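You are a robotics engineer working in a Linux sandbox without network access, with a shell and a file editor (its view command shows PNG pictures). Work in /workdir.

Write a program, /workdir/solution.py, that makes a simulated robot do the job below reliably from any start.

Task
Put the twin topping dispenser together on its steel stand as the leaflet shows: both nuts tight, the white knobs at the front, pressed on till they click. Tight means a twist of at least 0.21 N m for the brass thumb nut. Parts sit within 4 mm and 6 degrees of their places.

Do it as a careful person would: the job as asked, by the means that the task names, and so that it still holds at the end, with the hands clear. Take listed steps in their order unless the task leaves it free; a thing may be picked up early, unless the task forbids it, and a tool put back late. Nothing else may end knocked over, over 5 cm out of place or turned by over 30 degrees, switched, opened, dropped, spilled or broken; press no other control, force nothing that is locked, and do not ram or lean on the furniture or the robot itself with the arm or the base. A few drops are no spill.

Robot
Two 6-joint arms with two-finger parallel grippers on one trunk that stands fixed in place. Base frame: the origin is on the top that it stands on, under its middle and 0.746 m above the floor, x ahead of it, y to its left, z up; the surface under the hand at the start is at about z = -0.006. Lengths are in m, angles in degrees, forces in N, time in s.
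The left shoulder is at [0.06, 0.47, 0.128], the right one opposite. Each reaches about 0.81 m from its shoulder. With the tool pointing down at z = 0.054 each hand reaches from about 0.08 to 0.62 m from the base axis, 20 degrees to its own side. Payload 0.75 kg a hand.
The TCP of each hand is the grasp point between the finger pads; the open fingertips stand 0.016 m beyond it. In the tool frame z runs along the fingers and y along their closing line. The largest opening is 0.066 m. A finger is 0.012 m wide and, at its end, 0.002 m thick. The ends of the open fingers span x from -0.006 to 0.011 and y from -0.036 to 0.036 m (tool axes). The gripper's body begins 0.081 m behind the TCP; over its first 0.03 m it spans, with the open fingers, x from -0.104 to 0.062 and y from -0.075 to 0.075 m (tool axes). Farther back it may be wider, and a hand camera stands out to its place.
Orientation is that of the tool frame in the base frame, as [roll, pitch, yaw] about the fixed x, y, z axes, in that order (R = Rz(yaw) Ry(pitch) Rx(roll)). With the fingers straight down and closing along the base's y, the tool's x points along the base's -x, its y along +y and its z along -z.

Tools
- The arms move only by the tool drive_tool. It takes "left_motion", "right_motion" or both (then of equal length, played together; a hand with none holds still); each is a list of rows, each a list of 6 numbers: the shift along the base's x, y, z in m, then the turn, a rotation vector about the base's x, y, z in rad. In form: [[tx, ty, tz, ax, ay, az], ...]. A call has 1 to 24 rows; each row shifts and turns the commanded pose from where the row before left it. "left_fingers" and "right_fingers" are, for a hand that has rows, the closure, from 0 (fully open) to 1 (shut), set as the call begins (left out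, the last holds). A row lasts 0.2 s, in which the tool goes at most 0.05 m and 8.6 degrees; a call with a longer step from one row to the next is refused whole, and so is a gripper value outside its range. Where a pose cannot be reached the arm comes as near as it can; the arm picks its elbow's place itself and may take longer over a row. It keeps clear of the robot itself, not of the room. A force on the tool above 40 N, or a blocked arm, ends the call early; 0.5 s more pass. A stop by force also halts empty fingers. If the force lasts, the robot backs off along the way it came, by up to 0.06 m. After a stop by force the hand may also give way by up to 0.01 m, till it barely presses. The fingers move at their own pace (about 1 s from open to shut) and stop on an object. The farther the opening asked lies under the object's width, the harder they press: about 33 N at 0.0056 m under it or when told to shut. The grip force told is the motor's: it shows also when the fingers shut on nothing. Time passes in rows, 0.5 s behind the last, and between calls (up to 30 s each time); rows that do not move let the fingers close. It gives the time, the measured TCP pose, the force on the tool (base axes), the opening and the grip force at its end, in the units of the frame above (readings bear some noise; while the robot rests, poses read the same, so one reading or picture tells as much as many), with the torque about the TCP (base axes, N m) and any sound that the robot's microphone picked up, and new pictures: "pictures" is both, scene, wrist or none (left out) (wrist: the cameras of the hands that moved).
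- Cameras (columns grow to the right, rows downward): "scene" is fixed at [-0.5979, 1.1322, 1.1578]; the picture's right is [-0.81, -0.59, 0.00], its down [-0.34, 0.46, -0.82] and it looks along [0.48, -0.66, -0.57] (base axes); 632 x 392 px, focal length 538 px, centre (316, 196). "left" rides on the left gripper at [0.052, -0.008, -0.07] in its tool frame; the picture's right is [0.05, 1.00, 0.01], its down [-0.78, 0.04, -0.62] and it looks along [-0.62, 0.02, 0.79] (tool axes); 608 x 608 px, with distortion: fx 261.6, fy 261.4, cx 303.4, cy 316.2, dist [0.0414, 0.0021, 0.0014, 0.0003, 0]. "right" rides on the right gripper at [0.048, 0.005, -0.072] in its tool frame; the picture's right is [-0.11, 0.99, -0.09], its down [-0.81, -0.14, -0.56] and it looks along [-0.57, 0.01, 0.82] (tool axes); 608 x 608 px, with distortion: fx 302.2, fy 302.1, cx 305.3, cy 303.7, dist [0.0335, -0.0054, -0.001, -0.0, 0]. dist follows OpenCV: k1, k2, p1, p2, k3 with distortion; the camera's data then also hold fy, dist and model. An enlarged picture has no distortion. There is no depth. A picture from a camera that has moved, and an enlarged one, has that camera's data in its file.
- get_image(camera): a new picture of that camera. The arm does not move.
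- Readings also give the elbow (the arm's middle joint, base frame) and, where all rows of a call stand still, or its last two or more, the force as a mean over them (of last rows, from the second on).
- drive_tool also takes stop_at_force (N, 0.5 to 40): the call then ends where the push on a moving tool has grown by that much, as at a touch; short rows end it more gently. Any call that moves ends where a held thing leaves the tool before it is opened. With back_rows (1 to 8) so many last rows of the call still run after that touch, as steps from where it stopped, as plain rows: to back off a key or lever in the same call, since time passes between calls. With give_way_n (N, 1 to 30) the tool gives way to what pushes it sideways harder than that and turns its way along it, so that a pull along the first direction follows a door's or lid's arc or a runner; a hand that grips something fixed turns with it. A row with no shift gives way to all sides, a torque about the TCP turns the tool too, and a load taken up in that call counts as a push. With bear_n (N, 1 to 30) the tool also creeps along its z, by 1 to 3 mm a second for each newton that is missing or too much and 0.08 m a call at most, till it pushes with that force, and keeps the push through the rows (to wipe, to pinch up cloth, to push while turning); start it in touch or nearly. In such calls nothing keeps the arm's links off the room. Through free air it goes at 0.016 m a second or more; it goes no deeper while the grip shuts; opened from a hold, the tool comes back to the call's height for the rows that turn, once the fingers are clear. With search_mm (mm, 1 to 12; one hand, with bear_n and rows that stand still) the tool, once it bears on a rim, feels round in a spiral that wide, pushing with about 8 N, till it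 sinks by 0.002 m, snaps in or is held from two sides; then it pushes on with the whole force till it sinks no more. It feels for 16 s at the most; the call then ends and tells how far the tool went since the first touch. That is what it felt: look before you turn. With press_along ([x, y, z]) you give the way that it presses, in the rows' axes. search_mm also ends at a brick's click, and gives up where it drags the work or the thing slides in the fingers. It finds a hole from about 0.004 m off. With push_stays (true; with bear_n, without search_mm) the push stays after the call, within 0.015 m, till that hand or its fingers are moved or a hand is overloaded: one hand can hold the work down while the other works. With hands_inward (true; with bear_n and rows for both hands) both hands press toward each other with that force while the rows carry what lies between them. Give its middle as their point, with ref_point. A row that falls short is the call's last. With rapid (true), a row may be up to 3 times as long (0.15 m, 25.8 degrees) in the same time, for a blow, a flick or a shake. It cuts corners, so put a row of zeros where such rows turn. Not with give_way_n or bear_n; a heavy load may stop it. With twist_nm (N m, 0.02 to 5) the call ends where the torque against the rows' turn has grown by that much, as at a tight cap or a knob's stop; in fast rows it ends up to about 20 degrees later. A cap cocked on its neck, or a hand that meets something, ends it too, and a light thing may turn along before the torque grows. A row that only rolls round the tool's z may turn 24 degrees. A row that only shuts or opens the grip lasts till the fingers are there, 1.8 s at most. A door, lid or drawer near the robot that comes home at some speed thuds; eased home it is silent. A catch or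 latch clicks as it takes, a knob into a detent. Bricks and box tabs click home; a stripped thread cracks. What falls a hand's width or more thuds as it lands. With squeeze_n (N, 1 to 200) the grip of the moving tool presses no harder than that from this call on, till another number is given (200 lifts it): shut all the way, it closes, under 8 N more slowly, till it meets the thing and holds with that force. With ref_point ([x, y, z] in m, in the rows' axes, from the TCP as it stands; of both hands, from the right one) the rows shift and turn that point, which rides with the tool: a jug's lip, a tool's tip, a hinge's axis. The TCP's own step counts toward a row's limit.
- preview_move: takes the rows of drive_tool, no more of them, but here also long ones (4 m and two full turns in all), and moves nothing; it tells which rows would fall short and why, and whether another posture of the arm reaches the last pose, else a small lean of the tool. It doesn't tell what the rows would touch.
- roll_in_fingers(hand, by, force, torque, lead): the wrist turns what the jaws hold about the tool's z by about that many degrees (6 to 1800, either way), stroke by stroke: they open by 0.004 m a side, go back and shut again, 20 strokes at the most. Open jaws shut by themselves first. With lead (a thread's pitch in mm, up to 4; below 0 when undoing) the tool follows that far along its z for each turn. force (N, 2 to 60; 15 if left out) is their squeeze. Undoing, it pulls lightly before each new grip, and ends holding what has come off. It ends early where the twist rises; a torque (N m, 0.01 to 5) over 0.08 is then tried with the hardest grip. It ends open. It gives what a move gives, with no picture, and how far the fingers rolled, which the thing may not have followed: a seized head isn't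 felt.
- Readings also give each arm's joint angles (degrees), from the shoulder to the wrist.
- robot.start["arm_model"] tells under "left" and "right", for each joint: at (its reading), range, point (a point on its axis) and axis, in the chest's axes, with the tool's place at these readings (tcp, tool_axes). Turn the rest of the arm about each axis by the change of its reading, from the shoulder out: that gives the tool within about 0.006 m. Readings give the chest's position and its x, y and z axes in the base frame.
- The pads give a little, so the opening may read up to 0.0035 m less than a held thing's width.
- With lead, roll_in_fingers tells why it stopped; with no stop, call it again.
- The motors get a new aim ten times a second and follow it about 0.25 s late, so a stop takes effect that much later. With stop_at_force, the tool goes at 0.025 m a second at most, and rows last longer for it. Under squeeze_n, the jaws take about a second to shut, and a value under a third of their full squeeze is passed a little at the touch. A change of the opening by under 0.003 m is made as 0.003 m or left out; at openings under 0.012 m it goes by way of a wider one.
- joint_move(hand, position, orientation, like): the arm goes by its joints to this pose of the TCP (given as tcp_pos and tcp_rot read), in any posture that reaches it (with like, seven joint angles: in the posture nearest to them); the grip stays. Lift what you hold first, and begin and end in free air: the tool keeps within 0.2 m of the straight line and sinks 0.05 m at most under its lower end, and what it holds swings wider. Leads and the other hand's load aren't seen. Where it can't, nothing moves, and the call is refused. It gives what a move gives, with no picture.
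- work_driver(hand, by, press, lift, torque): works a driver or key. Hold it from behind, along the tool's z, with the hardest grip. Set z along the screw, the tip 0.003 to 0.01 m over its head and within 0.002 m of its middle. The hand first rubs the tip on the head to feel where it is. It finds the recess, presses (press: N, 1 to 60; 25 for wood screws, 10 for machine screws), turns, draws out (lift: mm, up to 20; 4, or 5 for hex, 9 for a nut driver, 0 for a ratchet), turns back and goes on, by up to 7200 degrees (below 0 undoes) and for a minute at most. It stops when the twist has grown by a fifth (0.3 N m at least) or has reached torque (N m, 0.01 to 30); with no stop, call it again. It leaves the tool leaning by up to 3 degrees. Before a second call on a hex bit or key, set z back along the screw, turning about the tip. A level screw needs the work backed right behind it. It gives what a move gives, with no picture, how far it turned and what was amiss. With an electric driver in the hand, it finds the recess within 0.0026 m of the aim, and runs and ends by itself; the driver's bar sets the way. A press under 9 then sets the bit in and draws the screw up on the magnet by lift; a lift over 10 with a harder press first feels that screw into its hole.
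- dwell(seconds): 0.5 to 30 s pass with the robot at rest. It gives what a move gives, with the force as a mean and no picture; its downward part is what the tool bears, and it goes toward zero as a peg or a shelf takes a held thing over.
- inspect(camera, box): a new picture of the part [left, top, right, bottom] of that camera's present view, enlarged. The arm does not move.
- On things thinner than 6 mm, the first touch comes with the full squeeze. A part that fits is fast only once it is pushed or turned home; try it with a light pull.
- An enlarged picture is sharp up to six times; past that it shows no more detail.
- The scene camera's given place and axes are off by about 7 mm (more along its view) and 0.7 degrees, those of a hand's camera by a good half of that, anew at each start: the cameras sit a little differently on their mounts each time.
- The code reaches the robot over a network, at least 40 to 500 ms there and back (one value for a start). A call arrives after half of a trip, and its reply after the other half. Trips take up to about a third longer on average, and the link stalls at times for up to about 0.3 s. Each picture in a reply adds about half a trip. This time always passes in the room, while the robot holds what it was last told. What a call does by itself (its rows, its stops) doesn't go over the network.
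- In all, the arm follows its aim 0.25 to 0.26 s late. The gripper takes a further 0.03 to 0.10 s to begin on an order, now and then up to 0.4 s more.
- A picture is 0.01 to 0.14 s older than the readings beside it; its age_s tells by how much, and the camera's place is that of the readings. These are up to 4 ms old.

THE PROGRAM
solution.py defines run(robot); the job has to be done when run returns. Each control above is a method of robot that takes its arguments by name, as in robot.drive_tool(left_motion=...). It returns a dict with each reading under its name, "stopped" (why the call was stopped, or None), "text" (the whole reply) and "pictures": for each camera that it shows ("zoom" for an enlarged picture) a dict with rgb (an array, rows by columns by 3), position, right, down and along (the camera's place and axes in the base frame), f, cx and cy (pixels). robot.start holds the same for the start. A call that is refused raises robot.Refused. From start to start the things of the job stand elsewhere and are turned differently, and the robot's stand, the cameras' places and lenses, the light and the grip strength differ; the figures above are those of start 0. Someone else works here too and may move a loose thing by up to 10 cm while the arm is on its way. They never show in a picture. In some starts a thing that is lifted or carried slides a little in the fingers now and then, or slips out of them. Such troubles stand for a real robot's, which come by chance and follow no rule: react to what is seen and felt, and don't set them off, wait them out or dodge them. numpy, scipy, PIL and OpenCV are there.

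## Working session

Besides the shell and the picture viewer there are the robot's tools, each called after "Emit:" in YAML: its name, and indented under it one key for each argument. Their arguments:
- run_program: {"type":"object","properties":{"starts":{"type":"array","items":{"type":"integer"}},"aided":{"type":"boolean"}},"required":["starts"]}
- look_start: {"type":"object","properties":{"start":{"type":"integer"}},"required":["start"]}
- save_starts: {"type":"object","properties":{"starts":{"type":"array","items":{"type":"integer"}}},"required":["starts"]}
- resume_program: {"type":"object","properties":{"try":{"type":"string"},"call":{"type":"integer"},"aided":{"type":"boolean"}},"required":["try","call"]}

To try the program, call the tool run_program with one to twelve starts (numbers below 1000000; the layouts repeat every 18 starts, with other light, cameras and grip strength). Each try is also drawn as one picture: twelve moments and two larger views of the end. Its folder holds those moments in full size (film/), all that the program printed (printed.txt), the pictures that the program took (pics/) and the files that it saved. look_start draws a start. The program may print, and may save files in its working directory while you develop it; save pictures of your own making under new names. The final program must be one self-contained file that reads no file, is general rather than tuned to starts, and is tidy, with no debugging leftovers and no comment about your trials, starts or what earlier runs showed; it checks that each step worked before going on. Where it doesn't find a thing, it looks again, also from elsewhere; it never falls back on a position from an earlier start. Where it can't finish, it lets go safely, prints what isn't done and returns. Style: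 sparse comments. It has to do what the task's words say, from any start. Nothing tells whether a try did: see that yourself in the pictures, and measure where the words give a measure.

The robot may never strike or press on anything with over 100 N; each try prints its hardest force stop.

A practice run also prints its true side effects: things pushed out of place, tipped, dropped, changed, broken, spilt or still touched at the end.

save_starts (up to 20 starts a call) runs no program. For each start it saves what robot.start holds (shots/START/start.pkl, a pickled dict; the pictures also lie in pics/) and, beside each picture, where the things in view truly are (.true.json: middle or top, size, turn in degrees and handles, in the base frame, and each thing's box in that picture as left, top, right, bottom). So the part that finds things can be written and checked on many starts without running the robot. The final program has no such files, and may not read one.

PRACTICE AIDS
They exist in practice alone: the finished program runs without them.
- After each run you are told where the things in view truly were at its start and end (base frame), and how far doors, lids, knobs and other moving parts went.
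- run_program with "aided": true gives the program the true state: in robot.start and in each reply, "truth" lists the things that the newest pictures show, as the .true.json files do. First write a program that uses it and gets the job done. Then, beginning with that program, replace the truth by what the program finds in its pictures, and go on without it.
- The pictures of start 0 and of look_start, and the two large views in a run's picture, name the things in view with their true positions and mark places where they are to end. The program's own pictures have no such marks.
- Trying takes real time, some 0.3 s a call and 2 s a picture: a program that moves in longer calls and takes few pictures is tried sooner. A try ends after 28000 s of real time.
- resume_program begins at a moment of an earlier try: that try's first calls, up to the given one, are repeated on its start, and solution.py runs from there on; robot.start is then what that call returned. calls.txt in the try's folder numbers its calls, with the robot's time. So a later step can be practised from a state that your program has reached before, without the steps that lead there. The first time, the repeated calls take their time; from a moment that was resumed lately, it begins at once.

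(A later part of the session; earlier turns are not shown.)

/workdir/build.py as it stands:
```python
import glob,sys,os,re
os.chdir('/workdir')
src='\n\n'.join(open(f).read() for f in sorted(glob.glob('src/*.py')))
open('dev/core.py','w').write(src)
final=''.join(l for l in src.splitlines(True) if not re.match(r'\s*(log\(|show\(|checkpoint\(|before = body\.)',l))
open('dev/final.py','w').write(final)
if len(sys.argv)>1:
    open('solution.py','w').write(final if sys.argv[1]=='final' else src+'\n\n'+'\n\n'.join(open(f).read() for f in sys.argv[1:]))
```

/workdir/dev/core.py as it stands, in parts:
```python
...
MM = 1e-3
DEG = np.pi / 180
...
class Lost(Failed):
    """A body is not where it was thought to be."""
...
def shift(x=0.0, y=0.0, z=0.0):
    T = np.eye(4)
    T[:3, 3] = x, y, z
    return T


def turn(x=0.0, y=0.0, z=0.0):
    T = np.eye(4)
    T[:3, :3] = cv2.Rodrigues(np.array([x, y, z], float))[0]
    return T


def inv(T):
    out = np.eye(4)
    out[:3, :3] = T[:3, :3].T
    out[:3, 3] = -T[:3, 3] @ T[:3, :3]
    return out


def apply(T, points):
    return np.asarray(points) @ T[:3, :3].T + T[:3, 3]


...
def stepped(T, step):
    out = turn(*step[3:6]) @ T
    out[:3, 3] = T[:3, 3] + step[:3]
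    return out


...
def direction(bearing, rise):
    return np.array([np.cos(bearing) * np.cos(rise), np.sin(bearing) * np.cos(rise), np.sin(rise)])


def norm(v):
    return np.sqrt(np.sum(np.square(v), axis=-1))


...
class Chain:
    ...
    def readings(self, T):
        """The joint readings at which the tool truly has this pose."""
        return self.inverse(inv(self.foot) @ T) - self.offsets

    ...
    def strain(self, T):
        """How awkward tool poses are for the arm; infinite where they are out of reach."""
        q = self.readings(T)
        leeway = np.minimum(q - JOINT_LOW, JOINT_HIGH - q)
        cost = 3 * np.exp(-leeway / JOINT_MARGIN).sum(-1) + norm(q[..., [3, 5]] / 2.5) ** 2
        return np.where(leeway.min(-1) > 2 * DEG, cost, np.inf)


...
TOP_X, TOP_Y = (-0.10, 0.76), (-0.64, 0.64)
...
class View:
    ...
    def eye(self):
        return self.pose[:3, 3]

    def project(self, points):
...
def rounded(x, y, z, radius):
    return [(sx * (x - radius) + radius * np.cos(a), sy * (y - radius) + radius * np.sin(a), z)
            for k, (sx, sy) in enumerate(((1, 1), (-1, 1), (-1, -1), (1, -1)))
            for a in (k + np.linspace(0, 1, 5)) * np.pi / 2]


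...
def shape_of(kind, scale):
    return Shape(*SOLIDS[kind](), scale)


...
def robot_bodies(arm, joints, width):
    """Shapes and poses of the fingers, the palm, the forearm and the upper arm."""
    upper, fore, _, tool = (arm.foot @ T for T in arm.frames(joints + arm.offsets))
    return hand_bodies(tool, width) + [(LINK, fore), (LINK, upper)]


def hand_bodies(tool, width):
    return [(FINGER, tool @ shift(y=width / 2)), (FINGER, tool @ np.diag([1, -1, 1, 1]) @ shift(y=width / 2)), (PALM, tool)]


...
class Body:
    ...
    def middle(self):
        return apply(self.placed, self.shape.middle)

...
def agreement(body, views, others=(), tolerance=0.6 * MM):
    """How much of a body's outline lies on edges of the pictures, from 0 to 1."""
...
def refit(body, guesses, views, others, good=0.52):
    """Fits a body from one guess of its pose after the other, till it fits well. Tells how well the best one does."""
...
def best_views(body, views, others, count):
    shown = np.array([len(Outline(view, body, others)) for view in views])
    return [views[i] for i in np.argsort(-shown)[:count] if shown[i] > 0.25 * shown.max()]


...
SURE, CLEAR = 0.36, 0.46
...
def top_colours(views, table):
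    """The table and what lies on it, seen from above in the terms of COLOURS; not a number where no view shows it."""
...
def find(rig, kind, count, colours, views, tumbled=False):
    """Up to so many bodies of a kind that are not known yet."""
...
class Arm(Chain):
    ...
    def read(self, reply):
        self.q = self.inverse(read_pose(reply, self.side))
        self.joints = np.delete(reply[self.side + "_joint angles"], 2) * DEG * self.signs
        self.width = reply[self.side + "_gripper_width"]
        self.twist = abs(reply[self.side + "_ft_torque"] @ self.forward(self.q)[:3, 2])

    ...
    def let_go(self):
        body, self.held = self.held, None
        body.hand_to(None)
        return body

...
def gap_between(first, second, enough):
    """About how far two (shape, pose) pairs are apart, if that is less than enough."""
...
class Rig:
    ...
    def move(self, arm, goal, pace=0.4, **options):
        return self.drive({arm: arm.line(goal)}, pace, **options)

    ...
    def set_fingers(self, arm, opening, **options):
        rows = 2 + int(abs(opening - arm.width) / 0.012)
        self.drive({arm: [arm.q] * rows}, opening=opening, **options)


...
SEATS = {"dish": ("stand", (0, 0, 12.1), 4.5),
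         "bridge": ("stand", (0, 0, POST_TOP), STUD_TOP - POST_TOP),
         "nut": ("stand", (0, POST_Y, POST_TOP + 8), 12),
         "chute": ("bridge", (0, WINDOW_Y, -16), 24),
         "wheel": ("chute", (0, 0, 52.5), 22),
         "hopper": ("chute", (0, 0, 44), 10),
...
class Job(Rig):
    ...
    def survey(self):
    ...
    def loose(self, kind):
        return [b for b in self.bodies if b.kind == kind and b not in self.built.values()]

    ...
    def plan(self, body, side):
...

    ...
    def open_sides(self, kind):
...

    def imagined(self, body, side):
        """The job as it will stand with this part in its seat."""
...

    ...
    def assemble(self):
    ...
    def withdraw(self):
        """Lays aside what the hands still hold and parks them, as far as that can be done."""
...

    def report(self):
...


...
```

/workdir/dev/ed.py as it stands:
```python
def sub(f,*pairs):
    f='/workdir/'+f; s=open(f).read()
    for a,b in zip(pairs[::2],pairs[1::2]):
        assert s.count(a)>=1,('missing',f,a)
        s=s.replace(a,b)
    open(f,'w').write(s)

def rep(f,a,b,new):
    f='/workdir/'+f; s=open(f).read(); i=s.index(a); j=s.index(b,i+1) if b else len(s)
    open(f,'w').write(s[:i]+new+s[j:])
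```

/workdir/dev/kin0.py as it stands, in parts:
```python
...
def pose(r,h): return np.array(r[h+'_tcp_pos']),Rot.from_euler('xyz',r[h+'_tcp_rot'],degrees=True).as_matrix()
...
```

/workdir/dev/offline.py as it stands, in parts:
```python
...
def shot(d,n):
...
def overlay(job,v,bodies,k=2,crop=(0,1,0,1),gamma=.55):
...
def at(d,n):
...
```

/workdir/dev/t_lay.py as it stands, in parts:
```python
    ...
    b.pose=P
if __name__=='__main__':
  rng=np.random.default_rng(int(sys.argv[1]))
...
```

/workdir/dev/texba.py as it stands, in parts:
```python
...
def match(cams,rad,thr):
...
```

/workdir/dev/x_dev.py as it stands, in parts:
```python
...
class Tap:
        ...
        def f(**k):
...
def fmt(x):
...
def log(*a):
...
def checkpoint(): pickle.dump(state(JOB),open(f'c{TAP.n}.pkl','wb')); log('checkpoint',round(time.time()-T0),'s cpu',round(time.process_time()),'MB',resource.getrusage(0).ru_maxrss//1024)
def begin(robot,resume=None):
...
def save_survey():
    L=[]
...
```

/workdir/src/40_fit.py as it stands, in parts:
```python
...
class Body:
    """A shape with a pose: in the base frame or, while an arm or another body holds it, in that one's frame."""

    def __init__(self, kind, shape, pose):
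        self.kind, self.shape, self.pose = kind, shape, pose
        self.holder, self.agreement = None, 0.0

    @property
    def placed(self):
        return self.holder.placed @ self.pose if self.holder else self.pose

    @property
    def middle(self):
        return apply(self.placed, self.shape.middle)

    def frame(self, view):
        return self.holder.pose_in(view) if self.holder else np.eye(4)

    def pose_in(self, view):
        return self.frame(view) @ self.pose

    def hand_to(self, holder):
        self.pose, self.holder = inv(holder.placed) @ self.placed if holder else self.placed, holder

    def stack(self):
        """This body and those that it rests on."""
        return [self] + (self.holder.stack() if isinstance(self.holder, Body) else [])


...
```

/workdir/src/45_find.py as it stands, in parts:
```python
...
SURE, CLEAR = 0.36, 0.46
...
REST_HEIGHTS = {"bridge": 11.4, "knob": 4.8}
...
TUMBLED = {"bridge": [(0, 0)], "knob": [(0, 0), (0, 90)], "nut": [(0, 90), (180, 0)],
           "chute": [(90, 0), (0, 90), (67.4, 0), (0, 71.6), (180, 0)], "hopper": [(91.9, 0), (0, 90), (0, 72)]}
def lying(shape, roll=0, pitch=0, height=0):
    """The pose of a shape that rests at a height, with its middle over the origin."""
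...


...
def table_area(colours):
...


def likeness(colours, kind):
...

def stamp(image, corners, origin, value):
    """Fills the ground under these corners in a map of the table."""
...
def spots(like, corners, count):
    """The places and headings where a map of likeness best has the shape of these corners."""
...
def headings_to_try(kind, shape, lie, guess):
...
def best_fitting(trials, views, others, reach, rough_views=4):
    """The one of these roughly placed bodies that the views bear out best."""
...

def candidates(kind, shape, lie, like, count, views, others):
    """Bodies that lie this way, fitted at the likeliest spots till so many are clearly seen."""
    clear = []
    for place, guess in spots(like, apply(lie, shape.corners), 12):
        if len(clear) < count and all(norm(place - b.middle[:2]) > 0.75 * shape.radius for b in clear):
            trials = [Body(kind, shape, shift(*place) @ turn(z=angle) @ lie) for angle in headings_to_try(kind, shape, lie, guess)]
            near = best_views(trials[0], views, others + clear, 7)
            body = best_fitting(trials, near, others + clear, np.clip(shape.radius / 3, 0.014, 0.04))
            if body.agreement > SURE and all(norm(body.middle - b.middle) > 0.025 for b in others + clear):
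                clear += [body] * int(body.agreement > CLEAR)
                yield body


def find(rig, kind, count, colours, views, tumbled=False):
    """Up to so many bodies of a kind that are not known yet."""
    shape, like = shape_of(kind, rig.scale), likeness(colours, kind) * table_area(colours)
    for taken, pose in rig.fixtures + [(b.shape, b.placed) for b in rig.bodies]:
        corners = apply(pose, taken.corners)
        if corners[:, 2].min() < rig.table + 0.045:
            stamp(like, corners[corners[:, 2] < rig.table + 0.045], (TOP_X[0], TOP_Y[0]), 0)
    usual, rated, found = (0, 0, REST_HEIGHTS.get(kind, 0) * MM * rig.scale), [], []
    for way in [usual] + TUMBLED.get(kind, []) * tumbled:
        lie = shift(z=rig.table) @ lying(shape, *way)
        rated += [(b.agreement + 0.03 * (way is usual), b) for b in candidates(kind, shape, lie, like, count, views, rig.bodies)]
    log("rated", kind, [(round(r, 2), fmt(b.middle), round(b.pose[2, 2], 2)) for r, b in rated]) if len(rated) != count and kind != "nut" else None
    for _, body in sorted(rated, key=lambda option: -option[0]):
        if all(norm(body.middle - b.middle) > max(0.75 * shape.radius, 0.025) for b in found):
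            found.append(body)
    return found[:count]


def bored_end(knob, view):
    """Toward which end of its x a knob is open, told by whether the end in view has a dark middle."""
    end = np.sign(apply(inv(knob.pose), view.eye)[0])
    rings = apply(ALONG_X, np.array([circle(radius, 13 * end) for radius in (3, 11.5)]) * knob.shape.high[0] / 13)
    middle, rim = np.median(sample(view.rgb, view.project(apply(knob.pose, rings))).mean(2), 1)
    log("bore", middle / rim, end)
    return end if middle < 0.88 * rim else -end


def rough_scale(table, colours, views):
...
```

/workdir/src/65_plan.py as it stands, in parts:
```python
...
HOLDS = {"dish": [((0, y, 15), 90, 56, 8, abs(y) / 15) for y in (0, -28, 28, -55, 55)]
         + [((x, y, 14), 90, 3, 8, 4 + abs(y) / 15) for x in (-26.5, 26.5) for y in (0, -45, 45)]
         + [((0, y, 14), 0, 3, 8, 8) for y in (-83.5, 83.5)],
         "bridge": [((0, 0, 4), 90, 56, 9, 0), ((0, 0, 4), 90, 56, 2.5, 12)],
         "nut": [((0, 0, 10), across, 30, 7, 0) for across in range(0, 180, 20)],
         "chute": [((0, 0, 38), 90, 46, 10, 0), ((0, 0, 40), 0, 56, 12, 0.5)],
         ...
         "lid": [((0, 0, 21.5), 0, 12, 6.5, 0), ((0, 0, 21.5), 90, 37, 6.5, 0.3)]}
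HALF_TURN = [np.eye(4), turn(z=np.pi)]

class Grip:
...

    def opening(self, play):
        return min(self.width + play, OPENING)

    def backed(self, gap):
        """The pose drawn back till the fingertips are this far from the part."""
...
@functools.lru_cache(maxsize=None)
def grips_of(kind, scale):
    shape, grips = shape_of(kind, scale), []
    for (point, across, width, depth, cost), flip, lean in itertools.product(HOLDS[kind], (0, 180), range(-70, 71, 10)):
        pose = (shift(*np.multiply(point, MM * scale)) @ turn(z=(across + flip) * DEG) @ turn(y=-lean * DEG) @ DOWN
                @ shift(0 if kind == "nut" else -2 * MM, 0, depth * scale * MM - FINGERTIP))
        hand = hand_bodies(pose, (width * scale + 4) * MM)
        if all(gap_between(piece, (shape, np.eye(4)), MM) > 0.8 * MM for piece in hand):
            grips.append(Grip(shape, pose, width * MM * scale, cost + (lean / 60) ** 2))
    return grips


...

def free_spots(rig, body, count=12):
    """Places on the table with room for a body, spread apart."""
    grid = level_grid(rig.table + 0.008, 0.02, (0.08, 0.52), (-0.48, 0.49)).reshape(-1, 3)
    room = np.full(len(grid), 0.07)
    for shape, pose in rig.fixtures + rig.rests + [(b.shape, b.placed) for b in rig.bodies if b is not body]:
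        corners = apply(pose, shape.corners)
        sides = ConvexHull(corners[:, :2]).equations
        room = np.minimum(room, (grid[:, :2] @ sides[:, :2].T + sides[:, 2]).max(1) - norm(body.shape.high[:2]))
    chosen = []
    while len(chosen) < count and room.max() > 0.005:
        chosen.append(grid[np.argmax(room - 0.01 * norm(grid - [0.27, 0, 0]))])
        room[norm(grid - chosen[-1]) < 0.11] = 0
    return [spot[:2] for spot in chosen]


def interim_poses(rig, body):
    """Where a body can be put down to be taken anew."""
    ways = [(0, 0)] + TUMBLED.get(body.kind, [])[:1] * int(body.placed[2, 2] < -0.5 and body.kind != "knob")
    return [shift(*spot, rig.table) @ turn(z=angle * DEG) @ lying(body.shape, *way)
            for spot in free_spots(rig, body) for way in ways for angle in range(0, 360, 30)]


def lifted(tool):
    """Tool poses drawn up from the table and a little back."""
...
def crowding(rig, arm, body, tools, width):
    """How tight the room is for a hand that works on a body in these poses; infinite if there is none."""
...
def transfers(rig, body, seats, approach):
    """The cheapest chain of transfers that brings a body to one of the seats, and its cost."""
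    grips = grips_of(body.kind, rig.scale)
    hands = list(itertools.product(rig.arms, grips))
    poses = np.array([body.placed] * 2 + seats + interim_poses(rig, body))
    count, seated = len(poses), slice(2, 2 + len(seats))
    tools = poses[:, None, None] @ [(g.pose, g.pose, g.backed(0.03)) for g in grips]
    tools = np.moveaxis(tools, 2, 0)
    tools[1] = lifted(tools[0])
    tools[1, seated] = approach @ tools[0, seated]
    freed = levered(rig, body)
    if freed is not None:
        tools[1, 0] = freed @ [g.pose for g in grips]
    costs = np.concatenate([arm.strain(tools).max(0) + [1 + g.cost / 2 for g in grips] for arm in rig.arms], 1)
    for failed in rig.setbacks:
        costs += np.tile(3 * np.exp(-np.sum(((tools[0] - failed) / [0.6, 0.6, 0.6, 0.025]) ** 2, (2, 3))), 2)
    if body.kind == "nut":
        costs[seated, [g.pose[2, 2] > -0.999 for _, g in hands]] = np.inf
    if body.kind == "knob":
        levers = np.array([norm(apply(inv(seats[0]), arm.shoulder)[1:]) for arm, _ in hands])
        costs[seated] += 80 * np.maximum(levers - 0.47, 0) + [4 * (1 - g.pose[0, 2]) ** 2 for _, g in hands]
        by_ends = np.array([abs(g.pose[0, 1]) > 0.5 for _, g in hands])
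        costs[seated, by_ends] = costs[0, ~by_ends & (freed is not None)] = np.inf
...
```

View /tmp/m.png

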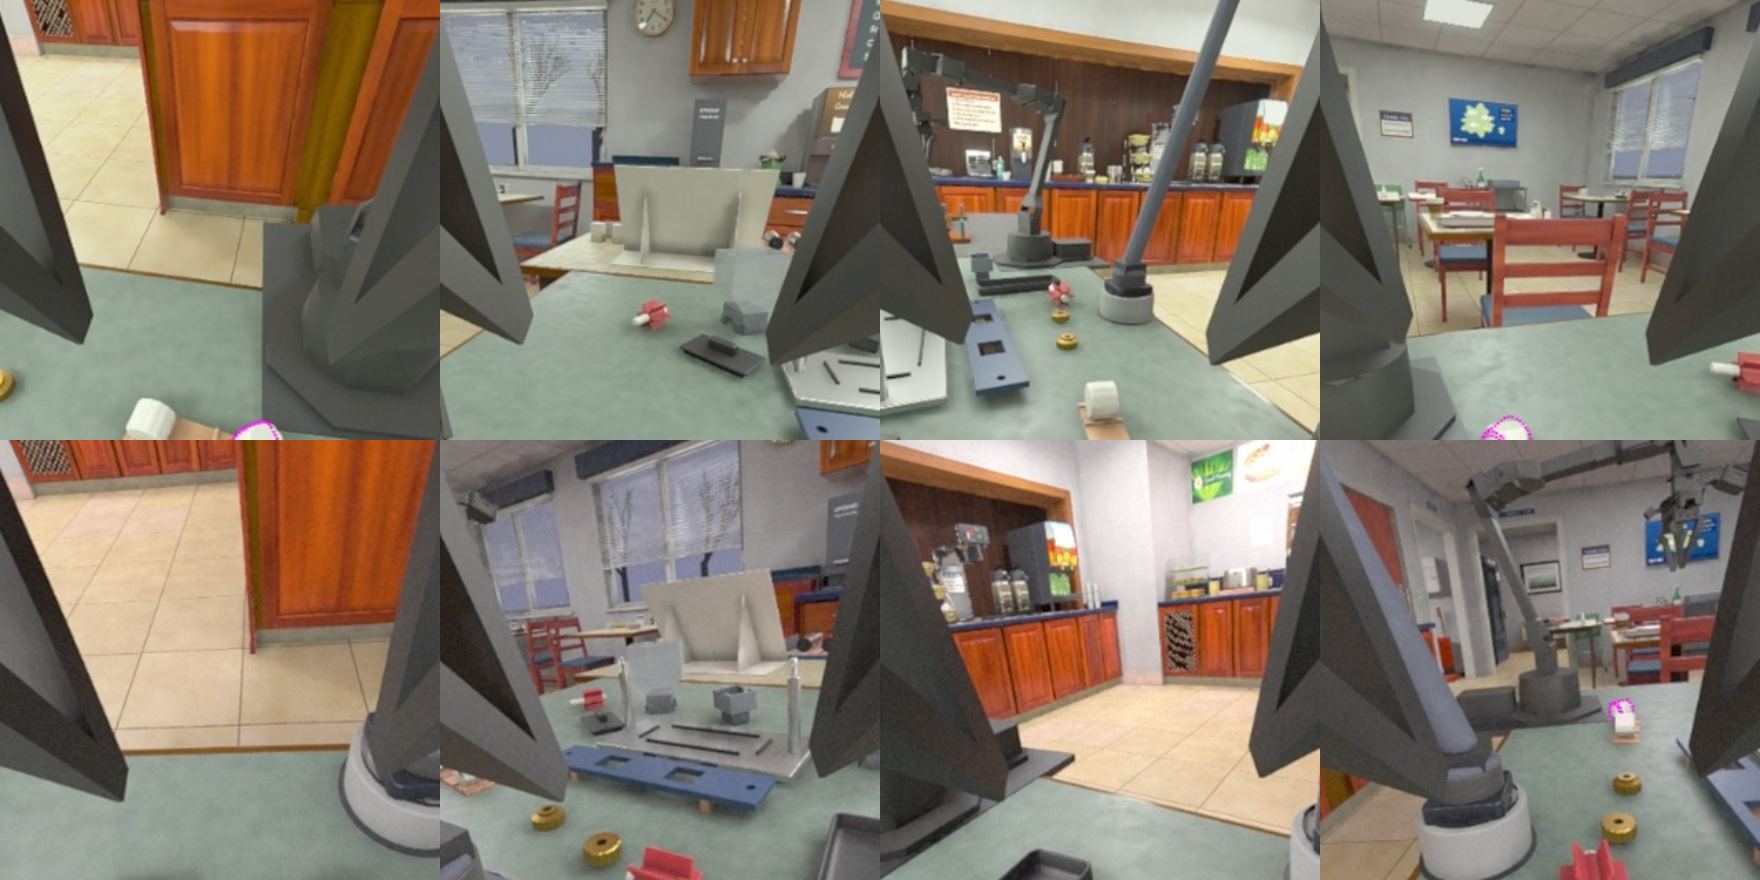

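```bash
cd /workdir/dev && cat > /tmp/a.py <<'E'
exec(open('/workdir/dev/offline.py').read())
import time
def tilted(body,views,others):
    mid=shift(*body.middle)
    G=[body.pose]+[mid@turn(*a*DEG*direction(b*DEG,0))@inv(mid)@body.pose for a in (25,55,85) for b in range(0,360,45)]
    return refit(body,G,views,others,CLEAR+.04)
ims=[]
for run,n in (('064_start3',166),('064_start2',149)):
    j,V,B=shot(run,n)
    t=time.time(); f=find(j,'knob',1,top_colours(V,j.table),V,tumbled=True); print(time.time()-t)
    b=f[0]; near=best_views(b,V,j.bodies,7)
    def crops():
        L=[]
        for v in (near*2)[:4]:
            im=overlay(j,v,[b],k=5)[::-1,::-1]; c=(v.project(b.middle[None])[0]*5).astype(int)
            im=cv2.copyMakeBorder(np.ascontiguousarray(im),150,150,150,150,0); L.append(im[c[1]:c[1]+300,c[0]:c[0]+300][::-1,::-1])
        return np.hstack(L)
    print(b.middle,b.pose[:3,0],b.agreement); ims.append(crops())
    t=time.time(); print(tilted(b,near,j.bodies),b.middle,b.pose[:3,0],agreement(b,near,j.bodies),time.time()-t); ims.append(crops())
cv2.imwrite('/tmp/m.png',np.vstack(ims))
E
python3 /tmp/a.py
```

```text
7.319523096084595
[0.19 0.35 0.02] [0.89 0.47 0.  ] 0.36330672224413096
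0 refit [0.36, 0.37, 0.36, 0.33, 0.33, 0.36, 0.36, 0.29, 0.29, 0.25, 0.33, 0.28, 0.28, 0.32, 0.33, 0.3, 0.22, 0.25, 0.29, 0.28, 0.38, 0.29, 0.31, 0.57]
0.5710473901318116 [0.19 0.35 0.02] [0.08 0.4  0.91] 0.5710473901318116 1.3674187660217285
0 rated knob [(0.47, '[38.7 275.8 14.3]', 1.0), (0.38, '[40.6 276.0 11.9]', 1.0)]
9.67925500869751
[0.04 0.28 0.01] [0.94 0.34 0.  ] 0.44290453227282334
0 refit [0.47, 0.47, 0.46, 0.44, 0.44, 0.44, 0.47, 0.35, 0.35, 0.47, 0.44, 0.26, 0.25, 0.46, 0.35, 0.23, 0.22, 0.28, 0.33, 0.29, 0.28, 0.38, 0.27, 0.3, 0.27]
0.4726725561723321 [0.04 0.28 0.01] [0.94 0.35 0.05] 0.4726727756148917 2.1135685443878174
```

View /tmp/m.png

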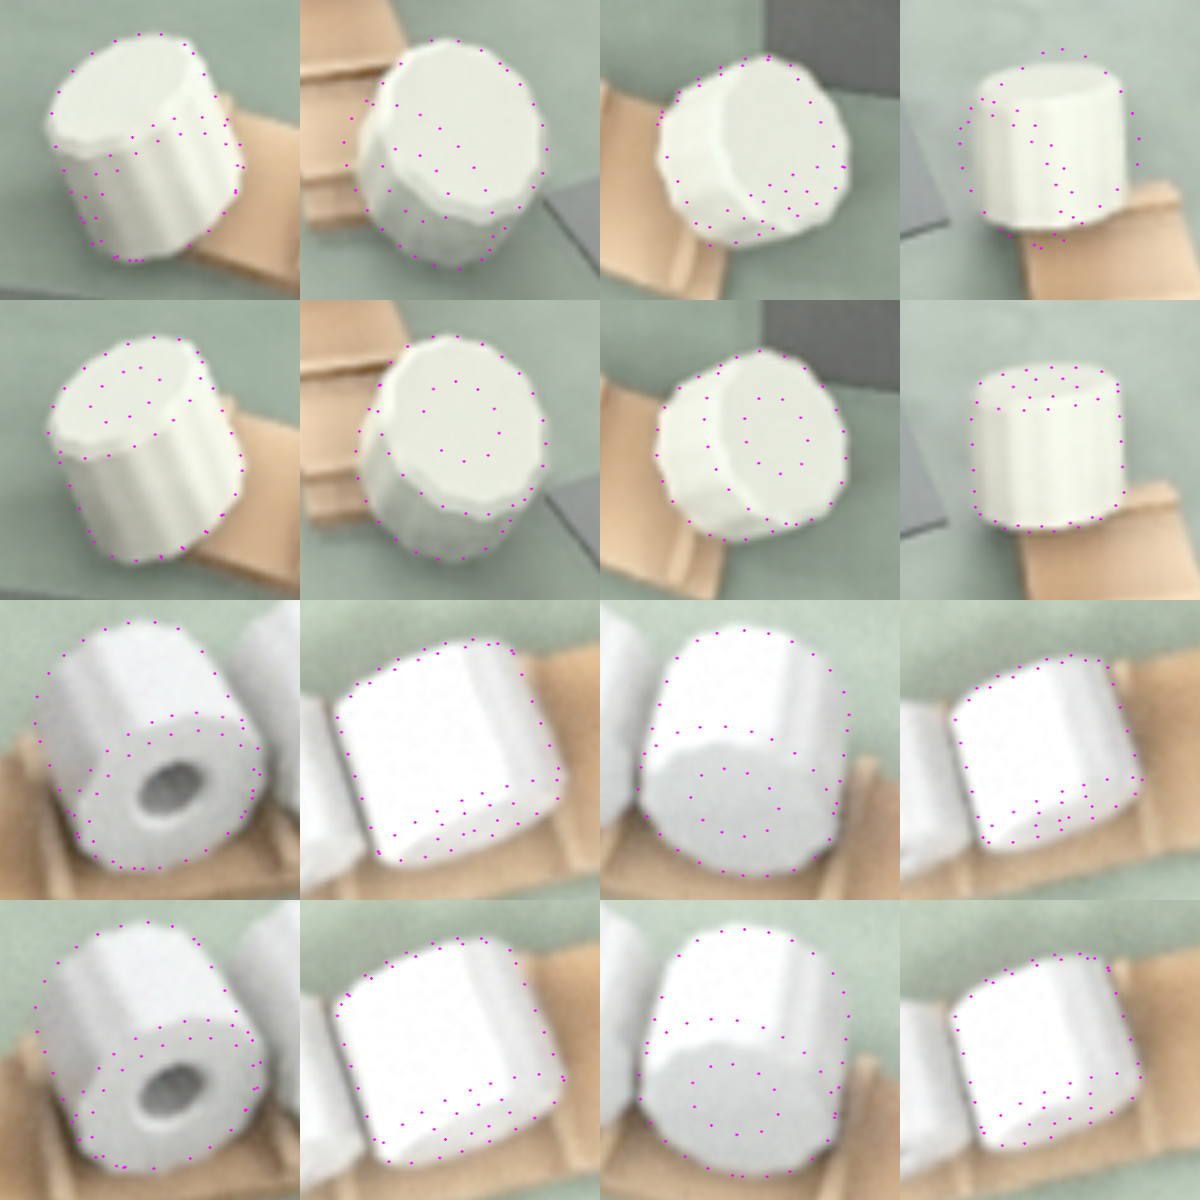

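```bash
cd /workdir && cat > /tmp/e.py <<'E'
exec(open('/workdir/dev/ed.py').read())
rep('src/45_find.py','def candidates(','def bored_end','''def candidates(kind, shape, lie, like, count, views, others):
    """Bodies that lie this way, fitted at the likeliest spots till so many are clearly seen."""
    clear = []
    for place, guess in spots(like, apply(lie, shape.corners), 12):
        if len(clear) < count and all(norm(place - b.middle[:2]) > 0.75 * shape.radius for b in clear):
            trials = [Body(kind, shape, shift(*place) @ turn(z=angle) @ lie) for angle in headings_to_try(kind, shape, lie, guess)]
            near = best_views(trials[0], views, others + clear, 7)
            body = best_fitting(trials, near, others + clear, np.clip(shape.radius / 3, 0.014, 0.04))
            if near and all(norm(body.middle - b.middle) > 0.025 for b in others + clear):
                clear += [body] * int(body.agreement > CLEAR)
                yield body


def try_tilted(body, views, others):
    """Takes a body to lean on something if it then fits clearly better."""
    twin, pivot = copy.copy(body), shift(*body.middle)
    tilts = [turn(*rise / body.shape.radius * direction(bearing * DEG, 0)) for rise in (0.01, 0.02, 0.03) for bearing in range(0, 360, 45)]
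    refit(twin, [pivot @ tilt @ inv(pivot) @ body.pose for tilt in tilts], views, others)
    twin.agreement = agreement(twin, views, others)
    if twin.agreement > max(CLEAR, body.agreement + 0.08):
        body.pose, body.agreement = twin.pose, twin.agreement


def find(rig, kind, count, colours, views, tumbled=False):
    """Up to so many bodies of a kind that are not known yet."""
    shape, like = shape_of(kind, rig.scale), likeness(colours, kind) * table_area(colours)
    for taken, pose in rig.fixtures + [(b.shape, b.placed) for b in rig.bodies]:
        corners = apply(pose, taken.corners)
        if corners[:, 2].min() < rig.table + 0.045:
            stamp(like, corners[corners[:, 2] < rig.table + 0.045], (TOP_X[0], TOP_Y[0]), 0)
    ways = [(0, 0, REST_HEIGHTS.get(kind, 0) * MM * rig.scale)] + TUMBLED.get(kind, []) * tumbled
    options = [body for way in ways
               for body in candidates(kind, shape, shift(z=rig.table) @ lying(shape, *way), like, count, views, rig.bodies)]
    options.sort(key=lambda body: -body.agreement)
    if tumbled and options and options[0].agreement < CLEAR:
        for body in options[:4]:
            try_tilted(body, best_views(body, views, rig.bodies, 7), rig.bodies)
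    log("rated", kind, [(round(b.agreement, 2), fmt(b.middle), round(b.pose[2, 2], 2)) for b in options[:4]]) if tumbled and kind != "nut" else None
    found = []
    for body in sorted(options, key=lambda b: -b.agreement - 0.03 * (b.pose[2, 2] > 0.99)):
        if body.agreement > SURE and all(norm(body.middle - b.middle) > max(0.75 * shape.radius, 0.025) for b in found):
            found.append(body)
    return found[:count]


''')
sub('src/65_plan.py',
'''HALF_TURN =''','''FALLEN_HOLDS = {"nut": [((0, 0, 6), 0, 30, 7, 0)], "hopper": [((0, y, 23), 90, 46, 9, 3) for y in (-22, 22)]}
HALF_TURN =''',
'''def grips_of(kind, scale):
    shape, grips = shape_of(kind, scale), []
    for (point, across, width, depth, cost), flip, lean in itertools.product(HOLDS[kind], (0, 180), range(-70, 71, 10)):
''','''def grips_of(kind, scale, fallen=False):
    shape, grips = shape_of(kind, scale), []
    holds, leans = HOLDS[kind] + FALLEN_HOLDS.get(kind, []) * fallen, range(-180, 180, 15) if fallen else range(-70, 71, 10)
    for (point, across, width, depth, cost), flip, lean in itertools.product(holds, (0, 180), leans):
''',
'def free_spots(rig, body, count=12):','def free_spots(rig, body, radius, count=12):',
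'- norm(body.shape.high[:2]))','- radius)',
'''    ways = [(0, 0)] + TUMBLED.get(body.kind, [])[:1] * int(body.placed[2, 2] < -0.5 and body.kind != "knob")
    return [shift(*spot, rig.table) @ turn(z=angle * DEG) @ lying(body.shape, *way)
            for spot in free_spots(rig, body) for way in ways for angle in range(0, 360, 30)]
''','''    lies = [lying(body.shape, *way) for way in [(0, 0)] + TUMBLED.get(body.kind, []) * body.fallen]
    radius = max(norm(apply(lie, body.shape.corners)[:, :2]).max() for lie in lies)
    return [shift(*spot, rig.table) @ turn(z=angle * DEG) @ lie
            for spot in free_spots(rig, body, radius) for lie in lies for angle in range(0, 360, 30)]
''',
'''    grips = grips_of(body.kind, rig.scale)
''','''    grips = grips_of(body.kind, rig.scale, body.fallen)
''')
sub('src/40_fit.py','''    def frame(self, view):''','''    @property
    def fallen(self):
        return bool(self.placed[2, 2] < 0.9)

    def frame(self, view):''')
E
python3 /tmp/e.py; python3 build.py; cd dev; cat > t_fallen.py <<'E'
exec(open('/workdir/dev/offline.py').read())
import time,re
def ahead_of(job,kind):
    ahead=job
    for k in list(SEATS)[:list(SEATS).index(kind)]:
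        for side in ahead.open_sides(k):
            ahead=ahead.imagined((ahead.loose(k)+[Body(k,shape_of(k,job.scale),np.eye(4))])[0],side)
    return ahead
if __name__=='__main__':
  for s in (0,2,3,10,11,12):
    run=f'064_start{s}'
    for l in open(f'/workdir/runs/{run}/log.txt'):
        m=re.match(r'(\d+) CHAIN (\w+) 0',l)
        if m:
            j=at(run,int(m[1])); b=j.bodies[-1]; a=ahead_of(j,b.kind); t=time.time()
            chain,cost=min((a.plan(b,s) for s in a.open_sides(b.kind)),key=lambda x:x[1])
            print(run,m[1],b.kind,b.middle,round(cost,1),round(time.time()-t,1),[(c.arm.side[0],round(np.arccos(-c.grip.pose[2,2])/DEG),round(c.grip.width*1e3),round(np.arccos(c.pose[2,2])/DEG)) for c in chain],resource.getrusage(0).ru_maxrss//1024)
E
python3 t_fallen.py
```

```text
064_start0 67 nut [0.14 0.13 0.  ] 16.1 7.7 [('l', 135, 32, 90), ('r', 45, 32, 0), ('r', 0, 32, 0)] 449
064_start0 227 hopper [0.71 0.1  0.03] inf 0.4 [] 449
064_start2 100 wheel [0.15 0.37 0.01] inf 0.2 [] 449
064_start2 190 chute [-0.01 -0.18  0.01] 9.7 1.1 [('r', 90, 56, 72), ('r', 30, 56, 0)] 449
064_start2 253 hopper [ 0.54 -0.02  0.04] 16.3 0.7 [('l', 150, 56, 90), ('l', 45, 56, 0)] 449
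064_start3 67 nut [0.15 0.09 0.01] 24.3 48.4 [('l', 135, 32, 180), ('l', 135, 32, 90), ('r', 45, 32, 0), ('r', 0, 32, 0)] 466
064_start3 245 hopper [0.69 0.33 0.03] inf 0.4 [] 466
064_start10 69 nut [0.23 0.18 0.01] 16.6 5.5 [('l', 135, 30, 90), ('l', 45, 30, 0), ('l', 0, 30, 0)] 473
064_start10 300 hopper [ 0.63 -0.02  0.04] inf 0.4 [] 473
064_start11 68 nut [0.37 0.26 0.01] inf 2.1 [] 482
064_start11 293 chute [0.63 0.07 0.03] inf 0.7 [] 482
064_start12 76 nut [ 0.36 -0.24  0.01] 28.9 45.2 [('r', 165, 28, 180), ('r', 135, 28, 90), ('l', 45, 28, 0), ('l', 0, 28, 0)] 485
064_start12 226 chute [0.49 0.11 0.02] 11.7 1.0 [('l', 105, 52, 72), ('l', 30, 52, 0)] 485
064_start12 283 hopper [ 0.48 -0.28  0.03] inf 0.5 [] 485
```

```bash
cd /workdir && cat > /tmp/e.py <<'E'
exec(open('/workdir/dev/ed.py').read())
sub('src/65_plan.py','((0, 0, 6), 0, 30, 7, 0)','((0, 0, 5), 0, 30, 6.5, 0)',
'''    def opening(self, play):''','''    def lowest(self, poses):
        """How low the hand reaches when the part has these poses."""
        corners = np.concatenate([apply(T, shape.corners) for shape, T in hand_bodies(self.pose, self.width)])
        return (poses[:, 2, :3] @ corners.T).min(1) + poses[:, 2, 3]

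    def opening(self, play):''',
'''    costs = np.concatenate([arm.strain(tools).max(0) + [1 + g.cost / 2 for g in grips] for arm in rig.arms], 1)
''','''    dislike = np.transpose([np.where(g.lowest(poses) > rig.table + 0.8 * MM, 1 + g.cost / 2, np.inf) for g in grips])
    costs = np.concatenate([arm.strain(tools).max(0) + dislike for arm in rig.arms], 1)
''')
E
python3 /tmp/e.py; python3 build.py; cd dev; python3 t_fallen.py; cat > /tmp/a.py <<'E'
exec(open('/workdir/dev/t_fallen.py').read().replace('__main__','x'))
for run,n in (('064_start12',283),('064_start11',293),('064_start10',300),('064_start3',245)):
    j=at(run,n); b=j.bodies[-1]; a=ahead_of(j,b.kind); print(run,b.pose[:3].round(2).tolist())
    P=np.array(interim_poses(a,b)); print(len(P))
    for arm in j.arms:
        for g in grips_of(b.kind,j.scale,True):
            T=b.pose@g.pose; s=[float(arm.strain(x)) for x in (T,lifted(T),b.pose@g.backed(.03))]
            if max(s)<np.inf and g.lowest(b.pose[None])[0]>j.table:
                q=arm.readings(T); R=robot_bodies(arm,q,g.opening(.012))
                G=sorted((round(gap_between(r,(o.shape,o.placed),.02)*1e3),i,o.kind) for i,r in enumerate(R[:4]) for o in a.bodies if o is not b)
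                ok=(arm.strain(P@g.pose)<np.inf)&(g.lowest(P)>j.table)
                print(arm.side,round(np.arccos(-g.pose[2,2])/DEG),round(g.width*1e3),np.round(s,1),[x for x in G if x[0]<6][:3],crowding(a,arm,b,[T],g.opening(.012)),collections.Counter(np.round(np.arccos(P[ok,2,2])/DEG).tolist()))
E
python3 /tmp/a.py
```

```text
064_start0 67 nut [0.14 0.13 0.  ] 16.0 2.9 [('l', 135, 32, 90), ('r', 45, 32, 0), ('r', 0, 32, 0)] 450
064_start0 227 hopper [0.71 0.1  0.03] inf 0.4 [] 450
064_start2 100 wheel [0.15 0.37 0.01] inf 0.1 [] 450
064_start2 190 chute [-0.01 -0.18  0.01] 9.7 0.8 [('r', 90, 56, 72), ('r', 30, 56, 0)] 450
064_start2 253 hopper [ 0.54 -0.02  0.04] 16.3 0.6 [('l', 150, 56, 90), ('l', 45, 56, 0)] 450
064_start3 67 nut [0.15 0.09 0.01] 24.0 3.4 [('l', 135, 32, 180), ('l', 135, 32, 90), ('l', 45, 32, 0), ('l', 0, 32, 0)] 469
064_start3 245 hopper [0.69 0.33 0.03] inf 0.4 [] 469
064_start10 69 nut [0.23 0.18 0.01] 16.2 2.2 [('l', 135, 30, 90), ('l', 45, 30, 0), ('l', 0, 30, 0)] 471
064_start10 300 hopper [ 0.63 -0.02  0.04] inf 0.5 [] 471
064_start11 68 nut [0.37 0.26 0.01] inf 2.0 [] 480
064_start11 293 chute [0.63 0.07 0.03] inf 0.7 [] 480
064_start12 76 nut [ 0.36 -0.24  0.01] 17.6 2.7 [('r', 135, 28, 90), ('r', 45, 28, 0), ('r', 0, 28, 0)] 482
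064_start12 226 chute [0.49 0.11 0.02] 11.7 0.8 [('l', 105, 52, 72), ('l', 30, 52, 0)] 482
064_start12 283 hopper [ 0.48 -0.28  0.03] inf 0.5 [] 482
064_start12 [[0.03, 0.03, 1.0, 0.42], [1.0, -0.0, -0.03, -0.28], [-0.0, 1.0, -0.03, 0.03]]
432
064_start11 [[0.74, -0.26, 0.62, 0.62], [0.67, 0.29, -0.69, 0.09], [0.0, 0.92, 0.38, 0.01]]
864
left 120 49 [2.4 2.  2.2] [(-2, 0, 'hopper'), (-1, 2, 'hopper'), (3, 2, 'hopper')] inf Counter({67.0: 53, 90.0: 51, 180.0: 37})
left 105 49 [3.9 3.  1.9] [(-1, 0, 'hopper'), (-1, 2, 'hopper')] inf Counter({67.0: 55, 90.0: 46})
left 105 49 [2.6 1.4 0.5] [(-2, 2, 'hopper'), (-1, 1, 'hopper')] inf Counter({67.0: 49, 90.0: 43})
left 120 49 [1.6 1.2 1.6] [(-2, 1, 'hopper'), (-2, 2, 'hopper')] inf Counter({90.0: 47, 67.0: 45})
left 135 49 [3.2 2.8 2.4] [(-1, 1, 'hopper'), (-1, 2, 'hopper'), (0, 3, 'hopper')] inf Counter({180.0: 55, 90.0: 50, 67.0: 36})
064_start10 [[0.31, -0.08, 0.95, 0.57], [0.02, 1.0, 0.07, -0.02], [-0.95, -0.0, 0.31, 0.02]]
384
064_start3 [[-0.96, 0.01, 0.29, 0.67], [0.29, 0.03, 0.96, 0.27], [-0.0, 1.0, -0.03, 0.03]]
384
```

```bash
cd /workdir && cat > /tmp/e.py <<'E'
exec(open('/workdir/dev/ed.py').read())
rep('src/65_plan.py','FALLEN_HOLDS =','HALF_TURN','''FALLEN_HOLDS = {"nut": [((0, 0, 5), across, 30, 6.5, 0) for across in range(0, 180, 45)],
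                "hopper": [((0, y, 13), 90, 53, 8, 3) for y in (-18, 18)]}
''')
E
python3 /tmp/e.py; python3 build.py; cd dev; python3 t_fallen.py
```

```text
064_start0 67 nut [0.14 0.13 0.  ] 16.0 3.8 [('l', 135, 32, 90), ('r', 45, 32, 0), ('r', 0, 32, 0)] 513
064_start0 227 hopper [0.71 0.1  0.03] inf 0.7 [] 513
064_start2 100 wheel [0.15 0.37 0.01] inf 0.2 [] 513
064_start2 190 chute [-0.01 -0.18  0.01] 9.7 0.8 [('r', 90, 56, 72), ('r', 30, 56, 0)] 513
064_start2 253 hopper [ 0.54 -0.02  0.04] 16.3 0.9 [('l', 150, 56, 90), ('l', 45, 56, 0)] 513
064_start3 67 nut [0.15 0.09 0.01] 24.0 4.6 [('l', 135, 32, 180), ('l', 135, 32, 90), ('l', 45, 32, 0), ('l', 0, 32, 0)] 528
064_start3 245 hopper [0.69 0.33 0.03] inf 0.7 [] 528
064_start10 69 nut [0.23 0.18 0.01] 16.2 3.1 [('l', 135, 30, 90), ('l', 45, 30, 0), ('l', 0, 30, 0)] 538
064_start10 300 hopper [ 0.63 -0.02  0.04] inf 0.7 [] 538
064_start11 68 nut [0.37 0.26 0.01] 25.9 3.7 [('l', 150, 32, 180), ('r', 135, 32, 90), ('l', 45, 32, 0), ('l', 0, 32, 0)] 544
064_start11 293 chute [0.63 0.07 0.03] inf 0.7 [] 544
064_start12 76 nut [ 0.36 -0.24  0.01] 17.6 3.2 [('r', 135, 28, 90), ('r', 45, 28, 0), ('r', 0, 28, 0)] 549
064_start12 226 chute [0.49 0.11 0.02] 11.7 0.8 [('l', 105, 52, 72), ('l', 30, 52, 0)] 549
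064_start12 283 hopper [ 0.48 -0.28  0.03] 9.2 0.8 [('r', 75, 50, 0)] 549
```

```bash
cd /workdir && cat > dev/x_drop2.py <<'E'
def run(robot):
    job=begin(robot); _pick=job.pick
    try:
        job.survey(); save_survey(); TAP.log=[]
        rng=np.random.default_rng(int(abs(job.table)*1e7))
        todo={k for k,p in dict(bridge=.6,nut=.6,chute=.5,wheel=.3,hopper=.5,knob=.6).items() if rng.random()<p}; log('TODO',todo)
        def pick(body,arm,grip):
            _pick(body,arm,grip)
            if body.kind in todo:
                todo.remove(body.kind)
                if body.kind in('nut','chute'): job.move(arm,stepped(arm.tool,np.r_[0,0,.02,rng.normal(0,8,2)*DEG,0]))
                arm.let_go(); job.set_fingers(arm,arm.width+.007)
                raise Lost(body,'was DROPPED')
        job.pick=pick
        job.assemble(); job.withdraw(); log('DONE',job.report())
    except Exception: log('ERROR',traceback.format_exc()[-260:])
    checkpoint()
E
python3 build.py dev/x_dev.py dev/x_drop2.py
```

```text
(no output)
```

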